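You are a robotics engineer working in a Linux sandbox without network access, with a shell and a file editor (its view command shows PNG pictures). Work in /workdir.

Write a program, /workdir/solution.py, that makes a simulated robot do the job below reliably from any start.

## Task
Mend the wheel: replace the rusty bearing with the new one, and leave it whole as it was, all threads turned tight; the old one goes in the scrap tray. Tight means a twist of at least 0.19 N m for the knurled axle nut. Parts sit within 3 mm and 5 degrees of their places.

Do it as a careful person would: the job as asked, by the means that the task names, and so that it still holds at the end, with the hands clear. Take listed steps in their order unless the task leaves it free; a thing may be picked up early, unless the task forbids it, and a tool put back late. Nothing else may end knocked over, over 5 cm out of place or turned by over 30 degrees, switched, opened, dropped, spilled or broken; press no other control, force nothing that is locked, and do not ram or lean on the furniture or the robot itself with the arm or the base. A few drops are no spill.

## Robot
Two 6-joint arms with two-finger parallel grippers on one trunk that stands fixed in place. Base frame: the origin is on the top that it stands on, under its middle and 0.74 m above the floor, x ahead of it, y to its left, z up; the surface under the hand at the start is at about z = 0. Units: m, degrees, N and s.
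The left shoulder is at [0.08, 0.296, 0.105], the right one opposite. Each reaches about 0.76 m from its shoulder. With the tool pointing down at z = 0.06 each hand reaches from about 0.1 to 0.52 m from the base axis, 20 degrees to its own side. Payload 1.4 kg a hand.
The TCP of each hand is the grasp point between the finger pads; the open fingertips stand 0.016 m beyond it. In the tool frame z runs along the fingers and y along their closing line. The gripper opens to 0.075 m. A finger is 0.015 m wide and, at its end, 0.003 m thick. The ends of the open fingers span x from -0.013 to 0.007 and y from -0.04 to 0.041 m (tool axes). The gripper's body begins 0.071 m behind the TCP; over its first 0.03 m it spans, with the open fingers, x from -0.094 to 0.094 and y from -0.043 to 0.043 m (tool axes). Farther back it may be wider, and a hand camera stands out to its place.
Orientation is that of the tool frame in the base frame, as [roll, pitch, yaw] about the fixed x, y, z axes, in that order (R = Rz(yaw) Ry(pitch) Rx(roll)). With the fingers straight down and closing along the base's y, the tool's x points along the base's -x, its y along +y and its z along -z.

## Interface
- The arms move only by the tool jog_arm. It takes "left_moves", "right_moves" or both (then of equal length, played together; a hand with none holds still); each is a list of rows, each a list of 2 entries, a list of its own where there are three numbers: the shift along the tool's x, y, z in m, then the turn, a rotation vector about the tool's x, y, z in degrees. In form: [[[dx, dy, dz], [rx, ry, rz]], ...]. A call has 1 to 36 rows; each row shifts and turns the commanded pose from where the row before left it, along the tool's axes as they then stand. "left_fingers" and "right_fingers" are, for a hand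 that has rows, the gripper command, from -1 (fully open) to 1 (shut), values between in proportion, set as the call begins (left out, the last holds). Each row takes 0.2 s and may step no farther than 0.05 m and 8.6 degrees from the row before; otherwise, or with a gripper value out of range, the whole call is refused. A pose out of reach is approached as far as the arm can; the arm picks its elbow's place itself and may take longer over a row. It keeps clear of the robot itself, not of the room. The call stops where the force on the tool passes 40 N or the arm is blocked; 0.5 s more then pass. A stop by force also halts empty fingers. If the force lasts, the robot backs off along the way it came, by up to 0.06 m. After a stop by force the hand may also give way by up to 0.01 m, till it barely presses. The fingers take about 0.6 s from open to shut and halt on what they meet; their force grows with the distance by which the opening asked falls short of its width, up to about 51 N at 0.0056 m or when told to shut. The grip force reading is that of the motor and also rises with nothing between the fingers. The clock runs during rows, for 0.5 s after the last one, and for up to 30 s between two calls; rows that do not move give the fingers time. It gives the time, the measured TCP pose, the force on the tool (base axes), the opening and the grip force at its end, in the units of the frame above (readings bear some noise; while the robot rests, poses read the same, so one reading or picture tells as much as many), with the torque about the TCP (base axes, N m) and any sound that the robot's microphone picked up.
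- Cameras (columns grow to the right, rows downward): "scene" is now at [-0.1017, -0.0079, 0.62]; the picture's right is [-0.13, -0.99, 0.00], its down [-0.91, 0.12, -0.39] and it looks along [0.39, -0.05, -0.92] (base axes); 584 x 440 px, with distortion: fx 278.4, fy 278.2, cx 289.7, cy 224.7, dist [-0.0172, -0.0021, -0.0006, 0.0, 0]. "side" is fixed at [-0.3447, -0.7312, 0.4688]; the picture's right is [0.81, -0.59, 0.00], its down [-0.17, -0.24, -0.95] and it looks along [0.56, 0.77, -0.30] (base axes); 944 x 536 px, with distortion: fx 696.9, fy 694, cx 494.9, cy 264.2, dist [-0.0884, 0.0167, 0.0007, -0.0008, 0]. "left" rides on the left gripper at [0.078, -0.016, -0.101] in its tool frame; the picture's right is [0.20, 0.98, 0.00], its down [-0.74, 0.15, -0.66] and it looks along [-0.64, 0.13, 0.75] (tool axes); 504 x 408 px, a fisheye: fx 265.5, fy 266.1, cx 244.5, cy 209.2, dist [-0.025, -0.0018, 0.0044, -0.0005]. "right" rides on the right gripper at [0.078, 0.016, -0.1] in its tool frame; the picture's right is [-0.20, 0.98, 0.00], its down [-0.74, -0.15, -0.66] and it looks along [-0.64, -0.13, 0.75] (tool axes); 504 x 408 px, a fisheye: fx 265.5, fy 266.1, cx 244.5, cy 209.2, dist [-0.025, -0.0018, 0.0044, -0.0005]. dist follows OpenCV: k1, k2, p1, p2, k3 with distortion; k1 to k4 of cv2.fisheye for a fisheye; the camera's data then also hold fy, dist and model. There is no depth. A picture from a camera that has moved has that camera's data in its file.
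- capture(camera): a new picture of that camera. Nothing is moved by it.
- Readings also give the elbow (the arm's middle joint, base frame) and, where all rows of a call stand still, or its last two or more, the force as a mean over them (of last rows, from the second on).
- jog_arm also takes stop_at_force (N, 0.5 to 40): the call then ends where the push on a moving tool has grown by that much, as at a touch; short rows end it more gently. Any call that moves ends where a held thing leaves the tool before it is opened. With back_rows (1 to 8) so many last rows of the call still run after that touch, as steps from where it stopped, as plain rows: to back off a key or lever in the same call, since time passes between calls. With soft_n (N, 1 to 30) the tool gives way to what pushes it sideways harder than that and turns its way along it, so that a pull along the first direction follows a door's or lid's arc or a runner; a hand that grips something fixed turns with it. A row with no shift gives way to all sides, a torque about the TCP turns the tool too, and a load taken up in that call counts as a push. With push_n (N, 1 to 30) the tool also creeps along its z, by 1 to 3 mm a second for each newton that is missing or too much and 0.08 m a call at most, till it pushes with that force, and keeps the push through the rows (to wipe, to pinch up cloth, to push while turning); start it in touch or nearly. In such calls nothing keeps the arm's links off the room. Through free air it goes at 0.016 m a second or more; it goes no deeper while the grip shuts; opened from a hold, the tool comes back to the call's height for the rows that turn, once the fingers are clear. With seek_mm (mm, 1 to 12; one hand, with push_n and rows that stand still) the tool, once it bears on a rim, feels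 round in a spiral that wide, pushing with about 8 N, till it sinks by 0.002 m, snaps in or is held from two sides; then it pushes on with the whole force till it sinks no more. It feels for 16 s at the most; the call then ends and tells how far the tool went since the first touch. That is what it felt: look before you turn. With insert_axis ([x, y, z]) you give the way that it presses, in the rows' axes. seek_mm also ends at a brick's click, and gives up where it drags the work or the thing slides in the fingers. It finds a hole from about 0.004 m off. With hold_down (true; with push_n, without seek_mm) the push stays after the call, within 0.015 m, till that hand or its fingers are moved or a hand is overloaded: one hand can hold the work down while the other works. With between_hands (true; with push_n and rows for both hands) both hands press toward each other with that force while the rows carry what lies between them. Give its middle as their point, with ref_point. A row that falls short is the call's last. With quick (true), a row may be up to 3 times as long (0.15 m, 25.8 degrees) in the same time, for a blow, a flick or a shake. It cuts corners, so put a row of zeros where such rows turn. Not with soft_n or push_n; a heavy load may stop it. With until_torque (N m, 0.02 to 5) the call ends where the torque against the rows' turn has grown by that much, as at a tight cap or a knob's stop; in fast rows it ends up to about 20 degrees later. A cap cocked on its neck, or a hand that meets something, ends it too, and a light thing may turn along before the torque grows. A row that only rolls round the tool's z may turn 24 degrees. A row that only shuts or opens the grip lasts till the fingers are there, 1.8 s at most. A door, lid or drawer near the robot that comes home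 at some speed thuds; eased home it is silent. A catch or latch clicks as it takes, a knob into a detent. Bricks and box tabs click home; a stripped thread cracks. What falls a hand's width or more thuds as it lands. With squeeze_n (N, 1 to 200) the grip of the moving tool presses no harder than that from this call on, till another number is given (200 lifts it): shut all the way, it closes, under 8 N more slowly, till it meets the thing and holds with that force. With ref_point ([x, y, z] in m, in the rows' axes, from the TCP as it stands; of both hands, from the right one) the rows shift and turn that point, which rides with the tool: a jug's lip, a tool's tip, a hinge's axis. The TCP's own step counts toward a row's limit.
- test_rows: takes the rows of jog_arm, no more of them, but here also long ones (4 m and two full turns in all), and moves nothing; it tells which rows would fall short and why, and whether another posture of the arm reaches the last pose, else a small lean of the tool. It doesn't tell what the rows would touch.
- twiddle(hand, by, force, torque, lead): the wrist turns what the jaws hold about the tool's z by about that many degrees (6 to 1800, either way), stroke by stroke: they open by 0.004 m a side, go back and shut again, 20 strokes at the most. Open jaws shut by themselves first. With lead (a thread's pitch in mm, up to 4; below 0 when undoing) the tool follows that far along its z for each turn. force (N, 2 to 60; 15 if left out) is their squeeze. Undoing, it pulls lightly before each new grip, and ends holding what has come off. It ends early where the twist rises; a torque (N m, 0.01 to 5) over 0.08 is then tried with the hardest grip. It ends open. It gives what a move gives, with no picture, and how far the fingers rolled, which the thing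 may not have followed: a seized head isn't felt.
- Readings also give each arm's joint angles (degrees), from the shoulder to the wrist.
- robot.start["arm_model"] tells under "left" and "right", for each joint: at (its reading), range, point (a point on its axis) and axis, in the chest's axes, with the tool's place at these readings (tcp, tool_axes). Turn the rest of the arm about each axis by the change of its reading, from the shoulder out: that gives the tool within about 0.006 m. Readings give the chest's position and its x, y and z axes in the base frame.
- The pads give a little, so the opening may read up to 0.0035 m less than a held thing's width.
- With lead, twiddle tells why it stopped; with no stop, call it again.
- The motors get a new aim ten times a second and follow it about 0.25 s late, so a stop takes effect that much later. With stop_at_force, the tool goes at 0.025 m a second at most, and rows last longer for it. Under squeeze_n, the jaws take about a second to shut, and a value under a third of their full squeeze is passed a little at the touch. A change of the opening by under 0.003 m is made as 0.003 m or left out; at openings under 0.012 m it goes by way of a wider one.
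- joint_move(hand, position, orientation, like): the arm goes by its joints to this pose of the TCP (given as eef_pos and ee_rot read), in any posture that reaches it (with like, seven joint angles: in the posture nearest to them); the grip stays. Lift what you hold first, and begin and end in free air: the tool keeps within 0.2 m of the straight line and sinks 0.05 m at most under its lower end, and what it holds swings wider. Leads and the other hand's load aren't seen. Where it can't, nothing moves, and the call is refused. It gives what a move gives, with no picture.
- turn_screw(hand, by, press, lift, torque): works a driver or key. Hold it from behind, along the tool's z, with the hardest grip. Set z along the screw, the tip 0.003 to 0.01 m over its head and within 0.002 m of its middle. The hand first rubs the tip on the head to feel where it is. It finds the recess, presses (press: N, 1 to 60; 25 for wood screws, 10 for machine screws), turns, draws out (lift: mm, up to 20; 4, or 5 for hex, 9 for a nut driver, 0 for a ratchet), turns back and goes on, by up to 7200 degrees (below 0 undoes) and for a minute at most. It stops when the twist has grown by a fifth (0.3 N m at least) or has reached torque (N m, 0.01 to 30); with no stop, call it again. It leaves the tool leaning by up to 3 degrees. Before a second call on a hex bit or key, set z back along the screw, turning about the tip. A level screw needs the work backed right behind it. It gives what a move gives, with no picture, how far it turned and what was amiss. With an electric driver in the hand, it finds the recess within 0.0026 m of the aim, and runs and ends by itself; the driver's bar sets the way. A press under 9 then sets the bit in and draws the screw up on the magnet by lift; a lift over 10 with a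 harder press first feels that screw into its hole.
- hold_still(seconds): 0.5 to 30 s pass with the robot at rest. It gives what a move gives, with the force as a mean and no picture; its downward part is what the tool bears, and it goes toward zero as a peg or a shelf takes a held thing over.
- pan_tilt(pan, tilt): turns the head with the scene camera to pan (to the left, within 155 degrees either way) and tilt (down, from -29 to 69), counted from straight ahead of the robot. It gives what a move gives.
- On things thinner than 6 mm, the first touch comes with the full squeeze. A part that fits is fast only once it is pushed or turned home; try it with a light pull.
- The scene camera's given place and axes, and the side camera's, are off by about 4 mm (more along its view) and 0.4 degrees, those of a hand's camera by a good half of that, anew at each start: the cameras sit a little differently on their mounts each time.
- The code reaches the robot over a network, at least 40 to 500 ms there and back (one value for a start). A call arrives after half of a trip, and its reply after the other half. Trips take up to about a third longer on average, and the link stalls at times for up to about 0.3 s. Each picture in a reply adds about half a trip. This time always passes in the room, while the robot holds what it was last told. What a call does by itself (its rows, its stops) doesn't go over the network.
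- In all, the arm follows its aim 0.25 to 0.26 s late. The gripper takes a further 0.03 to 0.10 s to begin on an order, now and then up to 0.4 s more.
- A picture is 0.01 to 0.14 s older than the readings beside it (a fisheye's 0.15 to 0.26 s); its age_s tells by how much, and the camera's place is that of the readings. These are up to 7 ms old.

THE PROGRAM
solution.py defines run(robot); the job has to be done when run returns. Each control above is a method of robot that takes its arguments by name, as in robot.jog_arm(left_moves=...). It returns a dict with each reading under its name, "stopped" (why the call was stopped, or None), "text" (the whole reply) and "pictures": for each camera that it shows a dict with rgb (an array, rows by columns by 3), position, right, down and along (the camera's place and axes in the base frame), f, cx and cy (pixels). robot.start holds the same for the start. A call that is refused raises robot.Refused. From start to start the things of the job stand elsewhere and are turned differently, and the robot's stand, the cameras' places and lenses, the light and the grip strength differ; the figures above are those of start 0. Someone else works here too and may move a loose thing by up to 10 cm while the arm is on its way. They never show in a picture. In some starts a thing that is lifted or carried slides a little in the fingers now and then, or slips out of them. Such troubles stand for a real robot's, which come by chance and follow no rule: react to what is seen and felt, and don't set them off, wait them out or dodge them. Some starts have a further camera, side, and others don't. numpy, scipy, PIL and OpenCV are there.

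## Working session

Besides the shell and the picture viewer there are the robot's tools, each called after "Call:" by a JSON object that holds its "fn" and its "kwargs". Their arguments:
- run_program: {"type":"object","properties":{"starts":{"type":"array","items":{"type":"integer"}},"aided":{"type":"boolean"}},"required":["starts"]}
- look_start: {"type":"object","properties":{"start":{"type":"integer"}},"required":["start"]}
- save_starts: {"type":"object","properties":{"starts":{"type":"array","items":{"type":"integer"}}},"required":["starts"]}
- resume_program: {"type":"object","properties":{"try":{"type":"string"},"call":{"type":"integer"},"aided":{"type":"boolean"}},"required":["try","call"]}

Start 0 reads:
clock: 0.0
left_eef_pos: [0.2989, 0.2433, 0.1307]
left_ee_rot: [-179.4, 0.0, 180.0]
left_contact_force: [0.5, -0.4, 0.0]
left_moment: [0.01, 0.0, 0.0]
left_finger_gap: 0.0749
left_grasp_force: 0.0
left_joint angles: [11.0, 3.4, 0.0, 99.8, 76.7, 89.5, 11.0]
left_elbow: [0.095, 0.2931, 0.3688]
right_eef_pos: [0.3977, -0.2943, 0.1251]
right_ee_rot: [179.3, -0.7, 179.9]
right_contact_force: [-0.3, 0.5, -0.1]
right_moment: [0.0, -0.03, -0.01]
right_finger_gap: 0.0749
right_grasp_force: 0.1
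right_joint angles: [0.5, 25.4, 0.0, 73.5, 81.7, 89.3, 0.7]
right_elbow: [0.1929, -0.2991, 0.344]
chest position: [0.0001, 0.0001, 0.105]
chest axes: [[1.0, 0.0, 0.0], [0.0, 1.0, 0.0], [0.0, 0.0, 1.0]]
head pan, tilt: [-7.7, 66.8]
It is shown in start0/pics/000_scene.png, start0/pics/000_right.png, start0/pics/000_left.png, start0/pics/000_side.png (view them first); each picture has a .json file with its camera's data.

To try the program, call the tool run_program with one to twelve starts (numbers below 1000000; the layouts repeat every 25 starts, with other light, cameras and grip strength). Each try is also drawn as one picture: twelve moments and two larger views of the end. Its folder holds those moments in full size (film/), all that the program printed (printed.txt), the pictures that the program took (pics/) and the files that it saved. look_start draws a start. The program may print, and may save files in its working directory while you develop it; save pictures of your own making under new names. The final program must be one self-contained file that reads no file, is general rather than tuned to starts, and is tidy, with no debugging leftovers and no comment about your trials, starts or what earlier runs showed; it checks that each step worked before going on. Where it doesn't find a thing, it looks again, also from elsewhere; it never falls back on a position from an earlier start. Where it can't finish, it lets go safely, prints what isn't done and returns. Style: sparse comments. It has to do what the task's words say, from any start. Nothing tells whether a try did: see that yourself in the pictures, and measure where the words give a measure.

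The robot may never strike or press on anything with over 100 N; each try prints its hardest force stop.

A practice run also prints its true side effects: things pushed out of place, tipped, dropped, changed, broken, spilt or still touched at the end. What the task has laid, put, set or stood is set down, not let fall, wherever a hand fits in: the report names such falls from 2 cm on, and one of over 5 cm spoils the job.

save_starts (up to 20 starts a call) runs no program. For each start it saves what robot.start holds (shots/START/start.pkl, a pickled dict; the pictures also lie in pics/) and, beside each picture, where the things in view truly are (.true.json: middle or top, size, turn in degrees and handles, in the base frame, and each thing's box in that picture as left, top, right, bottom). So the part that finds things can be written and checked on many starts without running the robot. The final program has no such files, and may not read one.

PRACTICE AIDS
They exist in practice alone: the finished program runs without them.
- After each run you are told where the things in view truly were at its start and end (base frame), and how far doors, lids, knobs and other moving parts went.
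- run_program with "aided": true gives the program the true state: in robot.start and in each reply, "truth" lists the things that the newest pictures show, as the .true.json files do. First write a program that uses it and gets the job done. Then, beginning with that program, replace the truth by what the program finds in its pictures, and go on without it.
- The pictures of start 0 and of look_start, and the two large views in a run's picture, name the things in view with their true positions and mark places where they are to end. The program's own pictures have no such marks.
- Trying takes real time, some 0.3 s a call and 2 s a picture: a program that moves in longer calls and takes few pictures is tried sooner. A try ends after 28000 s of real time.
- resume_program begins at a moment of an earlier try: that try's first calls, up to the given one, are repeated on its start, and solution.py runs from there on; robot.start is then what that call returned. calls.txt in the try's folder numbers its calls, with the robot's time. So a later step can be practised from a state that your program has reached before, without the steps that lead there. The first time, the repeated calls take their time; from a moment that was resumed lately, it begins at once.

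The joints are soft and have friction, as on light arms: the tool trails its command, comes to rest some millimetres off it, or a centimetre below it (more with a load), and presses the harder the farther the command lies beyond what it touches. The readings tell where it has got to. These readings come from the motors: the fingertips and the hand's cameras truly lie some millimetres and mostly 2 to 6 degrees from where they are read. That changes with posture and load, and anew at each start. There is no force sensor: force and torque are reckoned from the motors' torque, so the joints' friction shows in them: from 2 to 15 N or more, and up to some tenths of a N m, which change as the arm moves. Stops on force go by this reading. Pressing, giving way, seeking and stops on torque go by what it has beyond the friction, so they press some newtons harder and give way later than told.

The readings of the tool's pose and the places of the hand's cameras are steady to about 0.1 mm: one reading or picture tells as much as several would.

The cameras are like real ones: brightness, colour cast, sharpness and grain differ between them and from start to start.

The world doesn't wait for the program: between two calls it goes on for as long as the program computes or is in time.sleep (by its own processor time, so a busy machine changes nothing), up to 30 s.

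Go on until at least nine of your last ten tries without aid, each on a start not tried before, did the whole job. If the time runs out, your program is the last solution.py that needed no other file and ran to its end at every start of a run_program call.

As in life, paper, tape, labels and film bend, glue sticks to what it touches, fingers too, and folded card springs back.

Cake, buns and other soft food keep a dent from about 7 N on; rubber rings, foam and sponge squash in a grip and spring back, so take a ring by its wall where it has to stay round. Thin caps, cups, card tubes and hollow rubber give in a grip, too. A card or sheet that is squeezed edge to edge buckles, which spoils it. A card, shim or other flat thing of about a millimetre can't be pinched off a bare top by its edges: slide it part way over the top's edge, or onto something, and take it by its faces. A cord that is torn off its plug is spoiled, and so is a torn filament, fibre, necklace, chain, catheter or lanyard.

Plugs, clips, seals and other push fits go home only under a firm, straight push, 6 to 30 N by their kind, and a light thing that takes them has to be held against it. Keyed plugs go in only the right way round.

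```bash
cd /workdir; ls -laR . | head -50; for f in start0/pics/*.json; do echo $f; cat $f; echo; done; nproc; free -g; python3 -c "import cv2, scipy, numpy; print(cv2.__version__, scipy.__version__, numpy.__version__)"
```

```text
.:
total 16
drwxr-xr-x  4 agent agent 4096 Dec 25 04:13 .
drwxr-xr-x 22 root  root  4096 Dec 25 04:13 ..
drwxr-xr-x  2 agent agent 4096 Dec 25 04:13 pics
drwxr-xr-x  3 agent agent 4096 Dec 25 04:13 start0

./pics:
total 8
drwxr-xr-x 2 agent agent 4096 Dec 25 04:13 .
drwxr-xr-x 4 agent agent 4096 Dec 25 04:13 ..

./start0:
total 12
drwxr-xr-x 3 agent agent 4096 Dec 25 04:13 .
drwxr-xr-x 4 agent agent 4096 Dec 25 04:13 ..
drwxr-xr-x 2 agent agent 4096 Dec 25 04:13 pics

./start0/pics:
total 1488
drwxr-xr-x 2 agent agent   4096 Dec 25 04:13 .
drwxr-xr-x 3 agent agent   4096 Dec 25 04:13 ..
-rw-r--r-- 1 agent agent    276 Jan  1  1970 000_left.json
-rw-r--r-- 1 agent agent 310739 Jan  1  1970 000_left.png
-rw-r--r-- 1 agent agent    276 Jan  1  1970 000_right.json
-rw-r--r-- 1 agent agent 216721 Jan  1  1970 000_right.png
-rw-r--r-- 1 agent agent    274 Jan  1  1970 000_scene.json
-rw-r--r-- 1 agent agent 329806 Jan  1  1970 000_scene.png
-rw-r--r-- 1 agent agent    279 Jan  1  1970 000_side.json
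-rw-r--r-- 1 agent agent 636833 Jan  1  1970 000_side.png
start0/pics/000_left.json
{"position": [0.2201, 0.2277, 0.2314], "right": [-0.2021, 0.9793, -0.0078], "down": [0.7383, 0.1576, 0.6558], "along": [0.6434, 0.1269, -0.7549], "f": 265.5, "cx": 244.5, "cy": 209.2, "fy": 266.1, "dist": [-0.025, -0.0018, 0.0044, -0.0005], "model": "fisheye", "age_s": 0.174}
start0/pics/000_right.json
{"position": [0.3205, -0.2789, 0.2275], "right": [0.2055, 0.9786, 0.0111], "down": [0.7453, -0.1639, 0.6463], "along": [0.6342, -0.1246, -0.763], "f": 265.5, "cx": 244.5, "cy": 209.2, "fy": 266.1, "dist": [-0.025, -0.0018, 0.0044, -0.0005], "model": "fisheye", "age_s": 0.227}
start0/pics/000_scene.json
{"position": [-0.1017, -0.0079, 0.62], "right": [-0.1336, -0.991, 0.0], "down": [-0.9109, 0.1228, -0.394], "along": [0.3904, -0.0526, -0.9191], "f": 278.4, "cx": 289.7, "cy": 224.7, "fy": 278.2, "dist": [-0.0172, -0.0021, -0.0006, 0.0, 0], "model": "radial", "age_s": 0.027}
start0/pics/000_side.json
{"position": [-0.3447, -0.7312, 0.4688], "right": [0.8108, -0.5854, 0.0], "down": [-0.1748, -0.2421, -0.9544], "along": [0.5587, 0.7738, -0.2986], "f": 696.9, "cx": 494.9, "cy": 264.2, "fy": 694.0, "dist": [-0.0884, 0.0167, 0.0007, -0.0008, 0], "model": "radial", "age_s": 0.046}
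2
               total        used        free      shared  buff/cache   available
Mem:               3           0           3           0           0           3
Swap:              0           0           0
4.12.0 1.16.1 2.3.5
```

View /workdir/start0/pics/000_scene.png

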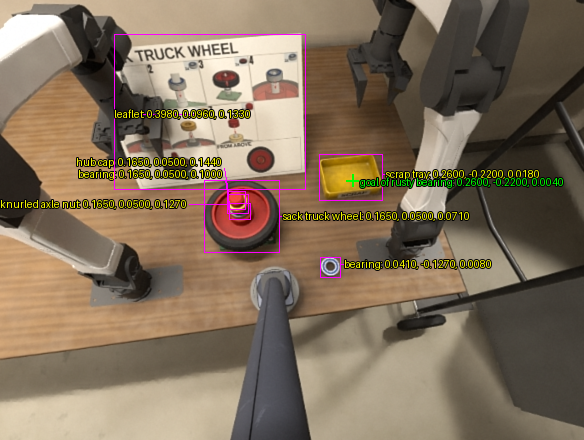

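View /workdir/start0/pics/000_right.png

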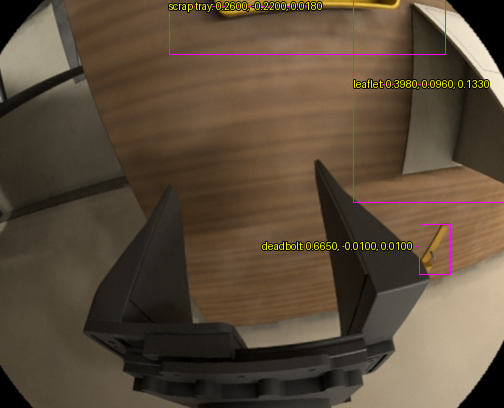

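View /workdir/start0/pics/000_left.png

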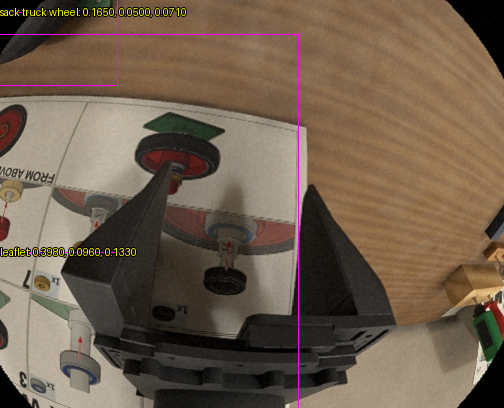

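View /workdir/start0/pics/000_side.png

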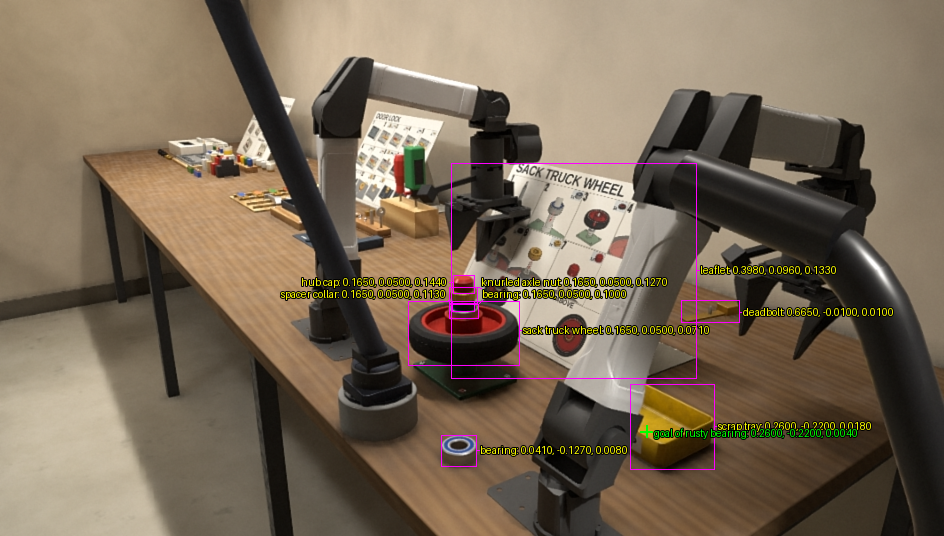

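Call:
{"fn": "save_starts", "kwargs": {"starts": [0,1,2,3,4,5,6,7,8,9,10,11,12,13,14,15,16,17,18,19]}}

```text
shots/0: start.pkl, pics/000_scene.true.json, pics/000_right.true.json, pics/000_left.true.json, pics/000_side.true.json
shots/1: start.pkl, pics/000_scene.true.json, pics/000_right.true.json, pics/000_left.true.json, pics/000_side.true.json
shots/2: start.pkl, pics/000_scene.true.json, pics/000_right.true.json, pics/000_left.true.json, pics/000_side.true.json
shots/3: start.pkl, pics/000_scene.true.json, pics/000_right.true.json, pics/000_left.true.json, pics/000_side.true.json
shots/4: start.pkl, pics/000_scene.true.json, pics/000_right.true.json, pics/000_left.true.json, pics/000_side.true.json
shots/5: start.pkl, pics/000_scene.true.json, pics/000_right.true.json, pics/000_left.true.json, pics/000_side.true.json
shots/6: start.pkl, pics/000_scene.true.json, pics/000_right.true.json, pics/000_left.true.json, pics/000_side.true.json
shots/7: start.pkl, pics/000_scene.true.json, pics/000_right.true.json, pics/000_left.true.json, pics/000_side.true.json
shots/8: start.pkl, pics/000_scene.true.json, pics/000_right.true.json, pics/000_left.true.json, pics/000_side.true.json
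shots/9: start.pkl, pics/000_scene.true.json, pics/000_right.true.json, pics/000_left.true.json, pics/000_side.true.json
shots/10: start.pkl, pics/000_scene.true.json, pics/000_right.true.json, pics/000_left.true.json, pics/000_side.true.json
shots/11: start.pkl, pics/000_scene.true.json, pics/000_right.true.json, pics/000_left.true.json, pics/000_side.true.json
shots/12: start.pkl, pics/000_scene.true.json, pics/000_right.true.json, pics/000_left.true.json, pics/000_side.true.json
shots/13: start.pkl, pics/000_scene.true.json, pics/000_right.true.json, pics/000_left.true.json, pics/000_side.true.json
shots/14: start.pkl, pics/000_scene.true.json, pics/000_right.true.json, pics/000_left.true.json, pics/000_side.true.json
shots/15: start.pkl, pics/000_scene.true.json, pics/000_right.true.json, pics/000_left.true.json, pics/000_side.true.json
shots/16: start.pkl, pics/000_scene.true.json, pics/000_right.true.json, pics/000_left.true.json, pics/000_side.true.json
shots/17: start.pkl, pics/000_scene.true.json, pics/000_right.true.json, pics/000_left.true.json, pics/000_side.true.json
shots/18: start.pkl, pics/000_scene.true.json, pics/000_right.true.json, pics/000_left.true.json, pics/000_side.true.json
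shots/19: start.pkl, pics/000_scene.true.json, pics/000_right.true.json, pics/000_left.true.json, pics/000_side.true.json
```

```bash
cd /workdir; ls -R shots/0; for f in shots/0/pics/*.true.json; do echo $f; cat $f; echo; done; python3 -c "
import pickle
d=pickle.load(open('shots/0/start.pkl','rb'))
for k,v in d.items():
    if k=='pictures':
        for c,p in v.items(): print(c,{a:(b if a!='rgb' else b.shape) for a,b in p.items()})
    else: print(k,repr(v))
"
```

```text
shots/0:
pics
start.pkl

shots/0/pics:
000_left.json
000_left.png
000_left.true.json
000_right.json
000_right.png
000_right.true.json
000_scene.json
000_scene.png
000_scene.true.json
000_side.json
000_side.png
000_side.true.json
shots/0/pics/000_left.true.json
{"time_s": 0.0, "things": [{"name": "bearing", "centre": [0.041, -0.127, 0.008], "size": [0.042, 0.042, 0.016], "yaw": -161.0, "tilt": 0, "foot_top_z": [0.0, 0.016]}, {"name": "sack truck wheel", "centre": [0.165, 0.05, 0.071], "size": [0.16, 0.16, 0.056], "yaw": -90.0, "tilt": 0, "foot_top_z": [0.043, 0.099], "box": [-30, -65, 117, 85]}, {"name": "bearing", "centre": [0.165, 0.05, 0.1], "size": [0.042, 0.042, 0.016], "yaw": -90.0, "tilt": 0, "foot_top_z": [0.092, 0.108]}, {"name": "spacer collar", "centre": [0.165, 0.05, 0.113], "size": [0.032, 0.032, 0.01], "yaw": -90.0, "tilt": 0, "foot_top_z": [0.108, 0.118]}, {"name": "knurled axle nut", "centre": [0.165, 0.05, 0.127], "size": [0.04, 0.04, 0.016], "yaw": -90.0, "tilt": 0, "foot_top_z": [0.119, 0.135]}, {"name": "hub cap", "centre": [0.165, 0.05, 0.144], "size": [0.03, 0.03, 0.018], "yaw": -90.0, "tilt": 0, "foot_top_z": [0.135, 0.153]}, {"name": "scrap tray inside", "top": [0.26, -0.22, 0.004], "size": [0.132, 0.092], "yaw": -90.0}, {"name": "leaflet", "centre": [0.398, 0.096, 0.133], "size":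 [0.42, 0.193, 0.265], "yaw": -91.0, "tilt": 0, "foot_top_z": [0.0, 0.265], "box": [-36, 34, 298, 473]}, {"name": "scrap tray", "centre": [0.26, -0.22, 0.018], "size": [0.14, 0.1, 0.036], "yaw": -90.0, "tilt": 0, "foot_top_z": [0.0, 0.036]}, {"name": "deadbolt", "centre": [0.665, -0.01, 0.01], "size": [0.124, 0.03, 0.019], "yaw": -11.0, "tilt": 0, "foot_top_z": [0.0, 0.019]}]}
shots/0/pics/000_right.true.json
{"time_s": 0.0, "things": [{"name": "bearing", "centre": [0.041, -0.127, 0.008], "size": [0.042, 0.042, 0.016], "yaw": -161.0, "tilt": 0, "foot_top_z": [0.0, 0.016]}, {"name": "sack truck wheel", "centre": [0.165, 0.05, 0.071], "size": [0.16, 0.16, 0.056], "yaw": -90.0, "tilt": 0, "foot_top_z": [0.043, 0.099]}, {"name": "bearing", "centre": [0.165, 0.05, 0.1], "size": [0.042, 0.042, 0.016], "yaw": -90.0, "tilt": 0, "foot_top_z": [0.092, 0.108]}, {"name": "spacer collar", "centre": [0.165, 0.05, 0.113], "size": [0.032, 0.032, 0.01], "yaw": -90.0, "tilt": 0, "foot_top_z": [0.108, 0.118]}, {"name": "knurled axle nut", "centre": [0.165, 0.05, 0.127], "size": [0.04, 0.04, 0.016], "yaw": -90.0, "tilt": 0, "foot_top_z": [0.119, 0.135]}, {"name": "hub cap", "centre": [0.165, 0.05, 0.144], "size": [0.03, 0.03, 0.018], "yaw": -90.0, "tilt": 0, "foot_top_z": [0.135, 0.153]}, {"name": "scrap tray inside", "top": [0.26, -0.22, 0.004], "size": [0.132, 0.092], "yaw": -90.0}, {"name": "leaflet", "centre": [0.398, 0.096, 0.133], "size": [0.42, 0.193, 0.265], "yaw": -91.0, "tilt": 0, "foot_top_z": [0.0, 0.265], "box": [353, -36, 537, 202]}, {"name": "scrap tray", "centre": [0.26, -0.22, 0.018], "size": [0.14, 0.1, 0.036], "yaw": -90.0, "tilt": 0, "foot_top_z": [0.0, 0.036], "box": [169, -82, 445, 54]}, {"name": "deadbolt", "centre": [0.665, -0.01, 0.01], "size": [0.124, 0.03, 0.019],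 "yaw": -11.0, "tilt": 0, "foot_top_z": [0.0, 0.019], "box": [419, 224, 450, 274]}]}
shots/0/pics/000_scene.true.json
{"time_s": 0.0, "things": [{"name": "bearing", "centre": [0.041, -0.127, 0.008], "size": [0.042, 0.042, 0.016], "yaw": -161.0, "tilt": 0, "foot_top_z": [0.0, 0.016], "box": [320, 257, 340, 277]}, {"name": "sack truck wheel", "centre": [0.165, 0.05, 0.071], "size": [0.16, 0.16, 0.056], "yaw": -90.0, "tilt": 0, "foot_top_z": [0.043, 0.099], "box": [204, 180, 279, 252]}, {"name": "bearing", "centre": [0.165, 0.05, 0.1], "size": [0.042, 0.042, 0.016], "yaw": -90.0, "tilt": 0, "foot_top_z": [0.092, 0.108], "box": [229, 203, 250, 219]}, {"name": "spacer collar", "centre": [0.165, 0.05, 0.113], "size": [0.032, 0.032, 0.01], "yaw": -90.0, "tilt": 0, "foot_top_z": [0.108, 0.118]}, {"name": "knurled axle nut", "centre": [0.165, 0.05, 0.127], "size": [0.04, 0.04, 0.016], "yaw": -90.0, "tilt": 0, "foot_top_z": [0.119, 0.135], "box": [227, 194, 248, 213]}, {"name": "hub cap", "centre": [0.165, 0.05, 0.144], "size": [0.03, 0.03, 0.018], "yaw": -90.0, "tilt": 0, "foot_top_z": [0.135, 0.153], "box": [228, 191, 245, 209]}, {"name": "scrap tray inside", "top": [0.26, -0.22, 0.004], "size": [0.132, 0.092], "yaw": -90.0}, {"name": "leaflet", "centre": [0.398, 0.096, 0.133], "size": [0.42, 0.193, 0.265], "yaw": -91.0, "tilt": 0, "foot_top_z": [0.0, 0.265], "box": [114, 34, 305, 189]}, {"name": "scrap tray", "centre": [0.26, -0.22, 0.018], "size": [0.14, 0.1, 0.036], "yaw": -90.0, "tilt": 0, "foot_top_z": [0.0, 0.036], "box": [319, 154, 382, 200]}, {"name": "deadbolt", "centre": [0.665, -0.01, 0.01], "size": [0.124, 0.03, 0.019], "yaw": -11.0, "tilt": 0, "foot_top_z": [0.0, 0.019]}]}
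shots/0/pics/000_side.true.json
{"time_s": 0.0, "things": [{"name": "bearing", "centre": [0.041, -0.127, 0.008], "size": [0.042, 0.042, 0.016], "yaw": -161.0, "tilt": 0, "foot_top_z": [0.0, 0.016], "box": [441, 435, 476, 466]}, {"name": "sack truck wheel", "centre": [0.165, 0.05, 0.071], "size": [0.16, 0.16, 0.056], "yaw": -90.0, "tilt": 0, "foot_top_z": [0.043, 0.099], "box": [408, 301, 519, 365]}, {"name": "bearing", "centre": [0.165, 0.05, 0.1], "size": [0.042, 0.042, 0.016], "yaw": -90.0, "tilt": 0, "foot_top_z": [0.092, 0.108], "box": [449, 304, 478, 318]}, {"name": "spacer collar", "centre": [0.165, 0.05, 0.113], "size": [0.032, 0.032, 0.01], "yaw": -90.0, "tilt": 0, "foot_top_z": [0.108, 0.118], "box": [452, 301, 474, 311]}, {"name": "knurled axle nut", "centre": [0.165, 0.05, 0.127], "size": [0.04, 0.04, 0.016], "yaw": -90.0, "tilt": 0, "foot_top_z": [0.119, 0.135], "box": [449, 287, 477, 303]}, {"name": "hub cap", "centre": [0.165, 0.05, 0.144], "size": [0.03, 0.03, 0.018], "yaw": -90.0, "tilt": 0, "foot_top_z": [0.135, 0.153], "box": [453, 275, 474, 293]}, {"name": "scrap tray inside", "top": [0.26, -0.22, 0.004], "size": [0.132, 0.092], "yaw": -90.0}, {"name": "leaflet", "centre": [0.398, 0.096, 0.133], "size": [0.42, 0.193, 0.265], "yaw": -91.0, "tilt": 0, "foot_top_z": [0.0, 0.265], "box": [451, 163, 696, 378]}, {"name": "scrap tray", "centre": [0.26, -0.22, 0.018], "size": [0.14, 0.1, 0.036], "yaw": -90.0, "tilt": 0, "foot_top_z": [0.0, 0.036], "box": [630, 384, 714, 469]}, {"name": "deadbolt", "centre": [0.665, -0.01, 0.01], "size": [0.124, 0.03, 0.019], "yaw": -11.0, "tilt": 0, "foot_top_z": [0.0, 0.019], "box": [681, 300, 739, 322]}]}
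stopped None
text 'clock: 0.0\nleft_eef_pos: [0.2989, 0.2433, 0.1307]\nleft_ee_rot: [-179.4, 0.0, 180.0]\nleft_contact_force: [0.5, -0.4, 0.0]\nleft_moment: [0.01, 0.0, 0.0]\nleft_finger_gap: 0.0749\nleft_grasp_force: 0.0\nleft_joint angles: [11.0, 3.4, 0.0, 99.8, 76.7, 89.5, 11.0]\nleft_elbow: [0.095, 0.2931, 0.3688]\nright_eef_pos: [0.3977, -0.2943, 0.1251]\nright_ee_rot: [179.3, -0.7, 179.9]\nright_contact_force: [-0.3, 0.5, -0.1]\nright_moment: [0.0, -0.03, -0.01]\nright_finger_gap: 0.0749\nright_grasp_force: 0.1\nright_joint angles: [0.5, 25.4, 0.0, 73.5, 81.7, 89.3, 0.7]\nright_elbow: [0.1929, -0.2991, 0.344]\nchest position: [0.0001, 0.0001, 0.105]\nchest axes: [[1.0, 0.0, 0.0], [0.0, 1.0, 0.0], [0.0, 0.0, 1.0]]\nhead pan, tilt: [-7.7, 66.8]'
clock 0.0
left_eef_pos [0.2989, 0.2433, 0.1307]
left_ee_rot [-179.4, 0.0, 180.0]
left_contact_force [0.5, -0.4, 0.0]
left_moment [0.01, 0.0, 0.0]
left_finger_gap 0.0749
left_grasp_force 0.0
left_joint angles [11.0, 3.4, 0.0, 99.8, 76.7, 89.5, 11.0]
left_elbow [0.095, 0.2931, 0.3688]
right_eef_pos [0.3977, -0.2943, 0.1251]
right_ee_rot [179.3, -0.7, 179.9]
right_contact_force [-0.3, 0.5, -0.1]
right_moment [0.0, -0.03, -0.01]
right_finger_gap 0.0749
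right_grasp_force 0.1
right_joint angles [0.5, 25.4, 0.0, 73.5, 81.7, 89.3, 0.7]
right_elbow [0.1929, -0.2991, 0.344]
chest position [0.0001, 0.0001, 0.105]
chest axes [[1.0, 0.0, 0.0], [0.0, 1.0, 0.0], [0.0, 0.0, 1.0]]
head pan, tilt [-7.7, 66.8]
scene {'position': array([-0.1017, -0.0079,  0.62  ]), 'right': array([-0.1336, -0.991 ,  0.    ]), 'down': array([-0.9109,  0.1228, -0.394 ]), 'along': array([ 0.3904, -0.0526, -0.9191]), 'f': 278.4, 'cx': 289.7, 'cy': 224.7, 'fy': 278.2, 'dist': array([-0.0172, -0.0021, -0.0006,  0.    ,  0.    ]), 'model': 'radial', 'age_s': 0.027, 'rgb': (440, 584, 3)}
right {'position': array([ 0.3205, -0.2789,  0.2275]), 'right': array([0.2055, 0.9786, 0.0111]), 'down': array([ 0.7453, -0.1639,  0.6463]), 'along': array([ 0.6342, -0.1246, -0.763 ]), 'f': 265.5, 'cx': 244.5, 'cy': 209.2, 'fy': 266.1, 'dist': array([-0.025 , -0.0018,  0.0044, -0.0005]), 'model': 'fisheye', 'age_s': 0.227, 'rgb': (408, 504, 3)}
left {'position': array([0.2201, 0.2277, 0.2314]), 'right': array([-0.2021,  0.9793, -0.0078]), 'down': array([0.7383, 0.1576, 0.6558]), 'along': array([ 0.6434,  0.1269, -0.7549]), 'f': 265.5, 'cx': 244.5, 'cy': 209.2, 'fy': 266.1, 'dist': array([-0.025 , -0.0018,  0.0044, -0.0005]), 'model': 'fisheye', 'age_s': 0.174, 'rgb': (408, 504, 3)}
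side {'position': array([-0.3447, -0.7312,  0.4688]), 'right': array([ 0.8108, -0.5854,  0.    ]), 'down': array([-0.1748, -0.2421, -0.9544]), 'along': array([ 0.5587,  0.7738, -0.2986]), 'f': 696.9, 'cx': 494.9, 'cy': 264.2, 'fy': 694.0, 'dist': array([-0.0884,  0.0167,  0.0007, -0.0008,  0.    ]), 'model': 'radial', 'age_s': 0.046, 'rgb': (536, 944, 3)}
arm_model {'left': {'at': [11.04, 3.44, 0.0, 99.78, 76.67, 89.45, 11.0], 'range': [[-148.0, 173.0], [-88.0, 118.0], [0.0, 0.0], [2.0, 175.0], [-88.0, 88.0], [2.0, 178.0], [-118.0, 118.0]], 'point': [[0.06, 0.3, -0.0409], [0.0796, 0.2961, 0.0], [0.0796, 0.2961, 0.0], [0.0952, 0.2931, 0.2636], [0.3427, 0.2448, 0.266], [0.3817, 0.2372, 0.192], [0.3429, 0.2445, 0.1567]], 'axis': [[0.0, 0.0, -1.0], [0.1915, 0.9815, 0.0], [0.0, 0.0, 0.0], [0.1915, 0.9815, 0.0], [0.1915, 0.9815, 0.0], [0.9815, -0.1915, 0.0019], [-0.0001, 0.0098, 1.0]], 'slides': [False, False, False, False, False, False, False], 'tcp': [0.2989, 0.2432, 0.0257], 'tool_axes': [[-1.0, 0.0008, -0.0001], [0.0008, 1.0, -0.0098], [0.0001, -0.0098, -1.0]]}, 'right': {'at': [0.53, 25.38, 0.0, 73.54, 81.73, 89.29, 0.65], 'range': [[-148.0, 173.0], [-88.0, 118.0], [0.0, 0.0], [2.0, 175.0], [-88.0, 88.0], [2.0, 178.0], [-118.0, 118.0]], 'point': [[0.06, -0.3, -0.0409], [0.08, -0.2998, 0.0], [0.08, -0.2998, 0.0], [0.1932, -0.2988, 0.2385], [0.4445, -0.2964, 0.2598], [0.4832, -0.2961, 0.1854], [0.4433, -0.296, 0.1505]], 'axis': [[0.0, 0.0, 1.0], [-0.0092, 1.0, 0.0], [0.0, 0.0, 0.0], [-0.0092, 1.0, 0.0], [-0.0092, 1.0, 0.0], [-0.9999, -0.0092, 0.0113], [-0.0114, 0.0123, -0.9999]], 'slides': [False, False, False, False, False, False, False], 'tcp': [0.3978, -0.2943, 0.0201], 'tool_axes': [[-0.9999, 0.0022, 0.0115], [0.0024, 0.9999, 0.0123], [-0.0114, 0.0123, -0.9999]]}}
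```

Call:
{"fn": "save_starts", "kwargs": {"starts": [20,21,22,23,24,25,26,27,28,29,30,31,32,33,34,35,36,37,38,39]}}

```text
shots/20: start.pkl, pics/000_scene.true.json, pics/000_right.true.json, pics/000_left.true.json, pics/000_side.true.json
shots/21: start.pkl, pics/000_scene.true.json, pics/000_right.true.json, pics/000_left.true.json, pics/000_side.true.json
shots/22: start.pkl, pics/000_scene.true.json, pics/000_right.true.json, pics/000_left.true.json, pics/000_side.true.json
shots/23: start.pkl, pics/000_scene.true.json, pics/000_right.true.json, pics/000_left.true.json, pics/000_side.true.json
shots/24: start.pkl, pics/000_scene.true.json, pics/000_right.true.json, pics/000_left.true.json, pics/000_side.true.json
shots/25: start.pkl, pics/000_scene.true.json, pics/000_right.true.json, pics/000_left.true.json, pics/000_side.true.json
shots/26: start.pkl, pics/000_scene.true.json, pics/000_right.true.json, pics/000_left.true.json, pics/000_side.true.json
shots/27: start.pkl, pics/000_scene.true.json, pics/000_right.true.json, pics/000_left.true.json, pics/000_side.true.json
shots/28: start.pkl, pics/000_scene.true.json, pics/000_right.true.json, pics/000_left.true.json, pics/000_side.true.json
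shots/29: start.pkl, pics/000_scene.true.json, pics/000_right.true.json, pics/000_left.true.json, pics/000_side.true.json
shots/30: start.pkl, pics/000_scene.true.json, pics/000_right.true.json, pics/000_left.true.json, pics/000_side.true.json
shots/31: start.pkl, pics/000_scene.true.json, pics/000_right.true.json, pics/000_left.true.json, pics/000_side.true.json
shots/32: start.pkl, pics/000_scene.true.json, pics/000_right.true.json, pics/000_left.true.json, pics/000_side.true.json
shots/33: start.pkl, pics/000_scene.true.json, pics/000_right.true.json, pics/000_left.true.json, pics/000_side.true.json
shots/34: start.pkl, pics/000_scene.true.json, pics/000_right.true.json, pics/000_left.true.json, pics/000_side.true.json
shots/35: start.pkl, pics/000_scene.true.json, pics/000_right.true.json, pics/000_left.true.json, pics/000_side.true.json
shots/36: start.pkl, pics/000_scene.true.json, pics/000_right.true.json, pics/000_left.true.json, pics/000_side.true.json
shots/37: start.pkl, pics/000_scene.true.json, pics/000_right.true.json, pics/000_left.true.json, pics/000_side.true.json
shots/38: start.pkl, pics/000_scene.true.json, pics/000_right.true.json, pics/000_left.true.json, pics/000_side.true.json
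shots/39: start.pkl, pics/000_scene.true.json, pics/000_right.true.json, pics/000_left.true.json, pics/000_side.true.json
```

```bash
cd /workdir; cat > lst.py <<'E'
import json,pickle,sys
for s in range(40):
    t=json.load(open(f'shots/{s}/pics/000_scene.true.json'))['things']
    d=pickle.load(open(f'shots/{s}/start.pkl','rb'))
    print('---',s,list(d['pictures']),d['left_eef_pos'],d['right_eef_pos'],d['head pan, tilt'],d['pictures']['scene']['position'],d['pictures']['scene']['rgb'].shape, d['pictures']['scene']['f'], d['pictures']['left']['f'], d['arm_model']['left']['point'][0])
    if s<25:
      for o in t:
        if o['name']=='scrap tray inside': continue
        print('   ',o['name'],o.get('centre'),o['size'],o['yaw'])
E
python3 lst.py
```

```text
--- 0 ['scene', 'right', 'left', 'side'] [0.2989, 0.2433, 0.1307] [0.3977, -0.2943, 0.1251] [-7.7, 66.8] [-0.1017 -0.0079  0.62  ] (440, 584, 3) 278.4 265.5 [0.06, 0.3, -0.0409]
    bearing [0.041, -0.127, 0.008] [0.042, 0.042, 0.016] -161.0
    sack truck wheel [0.165, 0.05, 0.071] [0.16, 0.16, 0.056] -90.0
    bearing [0.165, 0.05, 0.1] [0.042, 0.042, 0.016] -90.0
    spacer collar [0.165, 0.05, 0.113] [0.032, 0.032, 0.01] -90.0
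    knurled axle nut [0.165, 0.05, 0.127] [0.04, 0.04, 0.016] -90.0
    hub cap [0.165, 0.05, 0.144] [0.03, 0.03, 0.018] -90.0
    leaflet [0.398, 0.096, 0.133] [0.42, 0.193, 0.265] -91.0
    scrap tray [0.26, -0.22, 0.018] [0.14, 0.1, 0.036] -90.0
    deadbolt [0.665, -0.01, 0.01] [0.124, 0.03, 0.019] -11.0
--- 1 ['scene', 'right', 'left', 'side'] [0.3061, 0.2941, 0.1169] [0.3979, -0.2935, 0.1242] [-24.7, 64.0] [-0.1033 -0.0261  0.623 ] (440, 584, 3) 256.9 265.5 [0.06, 0.3, -0.0409]
    bearing [0.114, -0.097, 0.008] [0.042, 0.042, 0.016] 160.0
    sack truck wheel [0.165, 0.05, 0.071] [0.16, 0.16, 0.056] -90.0
    bearing [0.165, 0.05, 0.1] [0.042, 0.042, 0.016] -90.0
    spacer collar [0.165, 0.05, 0.113] [0.032, 0.032, 0.01] -90.0
    knurled axle nut [0.165, 0.05, 0.127] [0.04, 0.04, 0.016] -90.0
    hub cap [0.165, 0.05, 0.144] [0.03, 0.03, 0.018] -90.0
    scrap tray [0.26, -0.22, 0.018] [0.14, 0.1, 0.036] -90.0
    leaflet [0.448, 0.114, 0.133] [0.42, 0.193, 0.265] -80.0
    deadbolt [0.665, -0.01, 0.01] [0.124, 0.03, 0.019] -11.0
--- 2 ['scene', 'right', 'left', 'side'] [0.3974, 0.294, 0.1149] [0.399, -0.2942, 0.1248] [-21.5, 57.5] [-0.0923 -0.0268  0.6263] (440, 584, 3) 282.5 265.5 [0.06, 0.3, -0.0409]
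    bearing [0.111, -0.098, 0.008] [0.042, 0.042, 0.016] -143.0
    sack truck wheel [0.165, 0.05, 0.071] [0.16, 0.16, 0.056] -90.0
    bearing [0.165, 0.05, 0.1] [0.042, 0.042, 0.016] -90.0
    spacer collar [0.165, 0.05, 0.113] [0.032, 0.032, 0.01] -90.0
    knurled axle nut [0.165, 0.05, 0.127] [0.04, 0.04, 0.016] -90.0
    hub cap [0.165, 0.05, 0.144] [0.03, 0.03, 0.018] -90.0
    scrap tray [0.26, -0.22, 0.018] [0.14, 0.1, 0.036] -90.0
    leaflet [0.466, 0.005, 0.133] [0.42, 0.193, 0.265] -87.0
    deadbolt [0.665, -0.01, 0.01] [0.124, 0.03, 0.019] -11.0
--- 3 ['scene', 'right', 'left', 'side'] [0.3061, 0.2943, 0.1366] [0.396, -0.2945, 0.1274] [-19.1, 68.8] [-0.1068 -0.0184  0.618 ] (440, 584, 3) 245.8 265.5 [0.06, 0.3, -0.0409]
    bearing [0.121, -0.193, 0.008] [0.042, 0.042, 0.016] 81.0
    sack truck wheel [0.165, 0.0, 0.071] [0.16, 0.16, 0.056] -90.0
    bearing [0.165, 0.0, 0.1] [0.042, 0.042, 0.016] -90.0
    spacer collar [0.165, 0.0, 0.113] [0.032, 0.032, 0.01] -90.0
    knurled axle nut [0.165, 0.0, 0.127] [0.04, 0.04, 0.016] -90.0
    hub cap [0.165, 0.0, 0.144] [0.03, 0.03, 0.018] -90.0
    scrap tray [0.26, -0.27, 0.018] [0.14, 0.1, 0.036] -90.0
    leaflet [0.413, 0.108, 0.133] [0.42, 0.193, 0.265] -85.0
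    deadbolt [0.665, -0.06, 0.01] [0.124, 0.03, 0.019] -11.0
    bolt keep [0.315, 0.7, 0.012] [0.031, 0.142, 0.024] -86.0
--- 4 ['scene', 'right', 'left', 'side'] [0.3059, 0.2945, 0.1453] [0.3987, -0.2938, 0.1243] [-14.8, 61.9] [-0.0972 -0.0166  0.6253] (440, 584, 3) 308.0 265.5 [0.06, 0.3, -0.0409]
    bearing [0.198, -0.062, 0.008] [0.042, 0.042, 0.016] 34.0
    sack truck wheel [0.165, 0.05, 0.071] [0.16, 0.16, 0.056] -90.0
    bearing [0.165, 0.05, 0.1] [0.042, 0.042, 0.016] -90.0
    spacer collar [0.165, 0.05, 0.113] [0.032, 0.032, 0.01] -90.0
    knurled axle nut [0.165, 0.05, 0.127] [0.04, 0.04, 0.016] -90.0
    hub cap [0.165, 0.05, 0.144] [0.03, 0.03, 0.018] -90.0
    scrap tray [0.26, -0.22, 0.018] [0.14, 0.1, 0.036] -90.0
    leaflet [0.443, 0.101, 0.133] [0.42, 0.193, 0.265] -77.0
    deadbolt [0.665, -0.01, 0.01] [0.124, 0.03, 0.019] -11.0
--- 5 ['scene', 'right', 'left', 'side'] [0.3049, 0.295, 0.1419] [0.3977, -0.2938, 0.1255] [-4.3, 59.1] [-0.0919 -0.0051  0.6285] (440, 584, 3) 272.8 265.5 [0.06, 0.3, -0.0409]
    bearing [0.161, -0.194, 0.008] [0.042, 0.042, 0.016] -138.0
    sack truck wheel [0.165, 0.05, 0.071] [0.16, 0.16, 0.056] -90.0
    bearing [0.165, 0.05, 0.1] [0.042, 0.042, 0.016] -90.0
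    spacer collar [0.165, 0.05, 0.113] [0.032, 0.032, 0.01] -90.0
    knurled axle nut [0.165, 0.05, 0.127] [0.04, 0.04, 0.016] -90.0
    hub cap [0.165, 0.05, 0.144] [0.03, 0.03, 0.018] -90.0
    leaflet [0.39, 0.139, 0.133] [0.42, 0.193, 0.265] -95.0
    scrap tray [0.26, -0.22, 0.018] [0.14, 0.1, 0.036] -90.0
    deadbolt [0.665, -0.01, 0.01] [0.124, 0.03, 0.019] -11.0
--- 6 ['scene', 'right', 'left', 'side'] [0.3052, 0.2946, 0.1199] [0.3983, -0.2945, 0.125] [-1.7, 64.4] [-0.0981 -0.0019  0.6225] (440, 584, 3) 315.8 265.5 [0.06, 0.3, -0.0409]
    bearing [0.245, -0.038, 0.008] [0.042, 0.042, 0.016] -126.0
    sack truck wheel [0.165, 0.05, 0.071] [0.16, 0.16, 0.056] -90.0
    bearing [0.165, 0.05, 0.1] [0.042, 0.042, 0.016] -90.0
    spacer collar [0.165, 0.05, 0.113] [0.032, 0.032, 0.01] -90.0
    knurled axle nut [0.165, 0.05, 0.127] [0.04, 0.04, 0.016] -90.0
    hub cap [0.165, 0.05, 0.144] [0.03, 0.03, 0.018] -90.0
    scrap tray [0.26, -0.22, 0.018] [0.14, 0.1, 0.036] -90.0
    leaflet [0.459, 0.046, 0.133] [0.42, 0.193, 0.265] -94.0
    deadbolt [0.665, -0.01, 0.01] [0.124, 0.03, 0.019] -11.0
--- 7 ['scene', 'right', 'left', 'side'] [0.3062, 0.2943, 0.1359] [0.3975, -0.2941, 0.1329] [14.1, 68.8] [-0.1054  0.0138  0.618 ] (440, 584, 3) 253.0 265.5 [0.06, 0.3, -0.0409]
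    bearing [0.09, -0.031, 0.008] [0.042, 0.042, 0.016] -79.0
    sack truck wheel [0.165, 0.1, 0.071] [0.16, 0.16, 0.056] -90.0
    bearing [0.165, 0.1, 0.1] [0.042, 0.042, 0.016] -90.0
    spacer collar [0.165, 0.1, 0.113] [0.032, 0.032, 0.01] -90.0
    knurled axle nut [0.165, 0.1, 0.127] [0.04, 0.04, 0.016] -90.0
    hub cap [0.165, 0.1, 0.144] [0.03, 0.03, 0.018] -90.0
    scrap tray [0.26, -0.17, 0.018] [0.14, 0.1, 0.036] -90.0
    leaflet [0.453, 0.123, 0.133] [0.42, 0.193, 0.265] -83.0
--- 8 ['scene', 'right', 'left', 'side'] [0.3971, 0.2935, 0.1366] [0.3982, -0.2947, 0.1245] [-17.9, 67.6] [-0.1049 -0.0178  0.6191] (440, 584, 3) 310.0 265.5 [0.06, 0.3, -0.0409]
    bearing [0.158, -0.128, 0.008] [0.042, 0.042, 0.016] 120.0
    sack truck wheel [0.165, 0.05, 0.071] [0.16, 0.16, 0.056] -90.0
    bearing [0.165, 0.05, 0.1] [0.042, 0.042, 0.016] -90.0
    spacer collar [0.165, 0.05, 0.113] [0.032, 0.032, 0.01] -90.0
    knurled axle nut [0.165, 0.05, 0.127] [0.04, 0.04, 0.016] -90.0
    hub cap [0.165, 0.05, 0.144] [0.03, 0.03, 0.018] -90.0
    scrap tray [0.26, -0.22, 0.018] [0.14, 0.1, 0.036] -90.0
    leaflet [0.474, 0.08, 0.133] [0.42, 0.193, 0.265] -96.0
    deadbolt [0.665, -0.01, 0.01] [0.124, 0.03, 0.019] -11.0
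--- 9 ['scene', 'right', 'left', 'side'] [0.3059, 0.2947, 0.1203] [0.3971, -0.2944, 0.1304] [-5.3, 64.6] [-0.0985 -0.0058  0.6224] (440, 584, 3) 261.8 265.5 [0.06, 0.3, -0.0409]
    bearing [0.169, -0.07, 0.008] [0.042, 0.042, 0.016] -69.0
    sack truck wheel [0.165, 0.05, 0.071] [0.16, 0.16, 0.056] -90.0
    bearing [0.165, 0.05, 0.1] [0.042, 0.042, 0.016] -90.0
    spacer collar [0.165, 0.05, 0.113] [0.032, 0.032, 0.01] -90.0
    knurled axle nut [0.165, 0.05, 0.127] [0.04, 0.04, 0.016] -90.0
    hub cap [0.165, 0.05, 0.144] [0.03, 0.03, 0.018] -90.0
    scrap tray [0.26, -0.22, 0.018] [0.14, 0.1, 0.036] -90.0
    leaflet [0.436, 0.118, 0.133] [0.42, 0.193, 0.265] -84.0
    deadbolt [0.665, -0.01, 0.01] [0.124, 0.03, 0.019] -11.0
--- 10 ['scene', 'right', 'left', 'side'] [0.3941, 0.2945, 0.1214] [0.3055, -0.2947, 0.1269] [-6.4, 67.6] [-0.1025 -0.0065  0.6191] (440, 584, 3) 297.5 265.5 [0.06, 0.3, -0.0409]
    bearing [0.034, -0.109, 0.008] [0.042, 0.042, 0.016] 129.0
    sack truck wheel [0.165, 0.05, 0.071] [0.16, 0.16, 0.056] -90.0
    bearing [0.165, 0.05, 0.1] [0.042, 0.042, 0.016] -90.0
    spacer collar [0.165, 0.05, 0.113] [0.032, 0.032, 0.01] -90.0
    knurled axle nut [0.165, 0.05, 0.127] [0.04, 0.04, 0.016] -90.0
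    hub cap [0.165, 0.05, 0.144] [0.03, 0.03, 0.018] -90.0
    scrap tray [0.26, -0.22, 0.018] [0.14, 0.1, 0.036] -90.0
    leaflet [0.465, -0.029, 0.133] [0.42, 0.193, 0.265] -87.0
    deadbolt [0.665, -0.01, 0.01] [0.124, 0.03, 0.019] -11.0
--- 11 ['scene', 'right', 'left', 'side'] [0.3062, 0.2945, 0.1342] [0.3981, -0.2939, 0.125] [-10.7, 68.8] [-0.1046 -0.0104  0.6181] (440, 584, 3) 250.1 265.5 [0.06, 0.3, -0.0409]
    bearing [0.249, -0.055, 0.008] [0.042, 0.042, 0.016] -153.0
    sack truck wheel [0.165, 0.05, 0.071] [0.16, 0.16, 0.056] -90.0
    bearing [0.165, 0.05, 0.1] [0.042, 0.042, 0.016] -90.0
    spacer collar [0.165, 0.05, 0.113] [0.032, 0.032, 0.01] -90.0
    knurled axle nut [0.165, 0.05, 0.127] [0.04, 0.04, 0.016] -90.0
    hub cap [0.165, 0.05, 0.144] [0.03, 0.03, 0.018] -90.0
    scrap tray [0.26, -0.22, 0.018] [0.14, 0.1, 0.036] -90.0
    leaflet [0.429, 0.111, 0.133] [0.42, 0.193, 0.265] -99.0
    deadbolt [0.665, -0.01, 0.01] [0.124, 0.03, 0.019] -11.0
--- 12 ['scene', 'right', 'left', 'side'] [0.305, 0.2944, 0.127] [0.398, -0.2942, 0.1256] [-2.8, 59.6] [-0.0924 -0.0034  0.6279] (440, 584, 3) 262.1 265.5 [0.06, 0.3, -0.0409]
    bearing [0.274, -0.05, 0.008] [0.042, 0.042, 0.016] 133.0
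    sack truck wheel [0.165, 0.1, 0.071] [0.16, 0.16, 0.056] -90.0
    bearing [0.165, 0.1, 0.1] [0.042, 0.042, 0.016] -90.0
    spacer collar [0.165, 0.1, 0.113] [0.032, 0.032, 0.01] -90.0
    knurled axle nut [0.165, 0.1, 0.127] [0.04, 0.04, 0.016] -90.0
    hub cap [0.165, 0.1, 0.144] [0.03, 0.03, 0.018] -90.0
    leaflet [0.444, 0.143, 0.133] [0.42, 0.193, 0.265] -88.0
    scrap tray [0.26, -0.17, 0.018] [0.14, 0.1, 0.036] -90.0
--- 13 ['scene', 'right', 'left', 'side'] [0.3976, 0.2947, 0.1198] [0.3974, -0.2948, 0.1252] [-11.2, 66.7] [-0.1022 -0.0114  0.62  ] (440, 584, 3) 260.7 265.5 [0.06, 0.3, -0.0409]
    bearing [0.028, -0.146, 0.008] [0.042, 0.042, 0.016] -109.0
    sack truck wheel [0.165, -0.05, 0.071] [0.16, 0.16, 0.056] -90.0
    bearing [0.165, -0.05, 0.1] [0.042, 0.042, 0.016] -90.0
    spacer collar [0.165, -0.05, 0.113] [0.032, 0.032, 0.01] -90.0
    knurled axle nut [0.165, -0.05, 0.127] [0.04, 0.04, 0.016] -90.0
    hub cap [0.165, -0.05, 0.144] [0.03, 0.03, 0.018] -90.0
    scrap tray [0.26, -0.32, 0.018] [0.14, 0.1, 0.036] -90.0
    leaflet [0.437, 0.033, 0.133] [0.42, 0.193, 0.265] -109.0
    deadbolt [0.665, -0.11, 0.01] [0.124, 0.03, 0.019] -11.0
    bolt keep [0.315, 0.65, 0.012] [0.031, 0.142, 0.024] -86.0Traceback (most recent call last):
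  File "/workdir/lst.py", line 9, in <module>
    print('   ',o['name'],o.get('centre'),o['size'],o['yaw'])
                                          ~^^^^^^^^
KeyError: 'size'
```

```bash
cd /workdir; cat > mont.py <<'E'
import cv2,sys,numpy as np
def mont(files,out,cols=3,scale=1.0,labels=None):
    ims=[cv2.imread(f) if isinstance(f,str) else f for f in files]
    h=max(i.shape[0] for i in ims); w=max(i.shape[1] for i in ims)
    rows=(len(ims)+cols-1)//cols
    M=np.zeros((rows*h,cols*w,3),np.uint8)
    for k,i in enumerate(ims):
        r,c=divmod(k,cols); M[r*h:r*h+i.shape[0],c*w:c*w+i.shape[1]]=i
        lab=labels[k] if labels else (files[k][-22:] if isinstance(files[k],str) else str(k))
        cv2.putText(M,str(lab),(c*w+3,r*h+14),0,0.45,(0,255,255),1)
    if scale!=1: M=cv2.resize(M,None,fx=scale,fy=scale,interpolation=cv2.INTER_AREA if scale<1 else cv2.INTER_CUBIC)
    cv2.imwrite(out,M)
if __name__=='__main__':
    mont(sys.argv[4:],sys.argv[1],int(sys.argv[2]),float(sys.argv[3]))
E
python3 mont.py m.png 3 1 $(for s in 1 2 3 4 5 6 7 8 9; do echo shots/$s/pics/000_scene.png; done)
```

```text
(no output)
```

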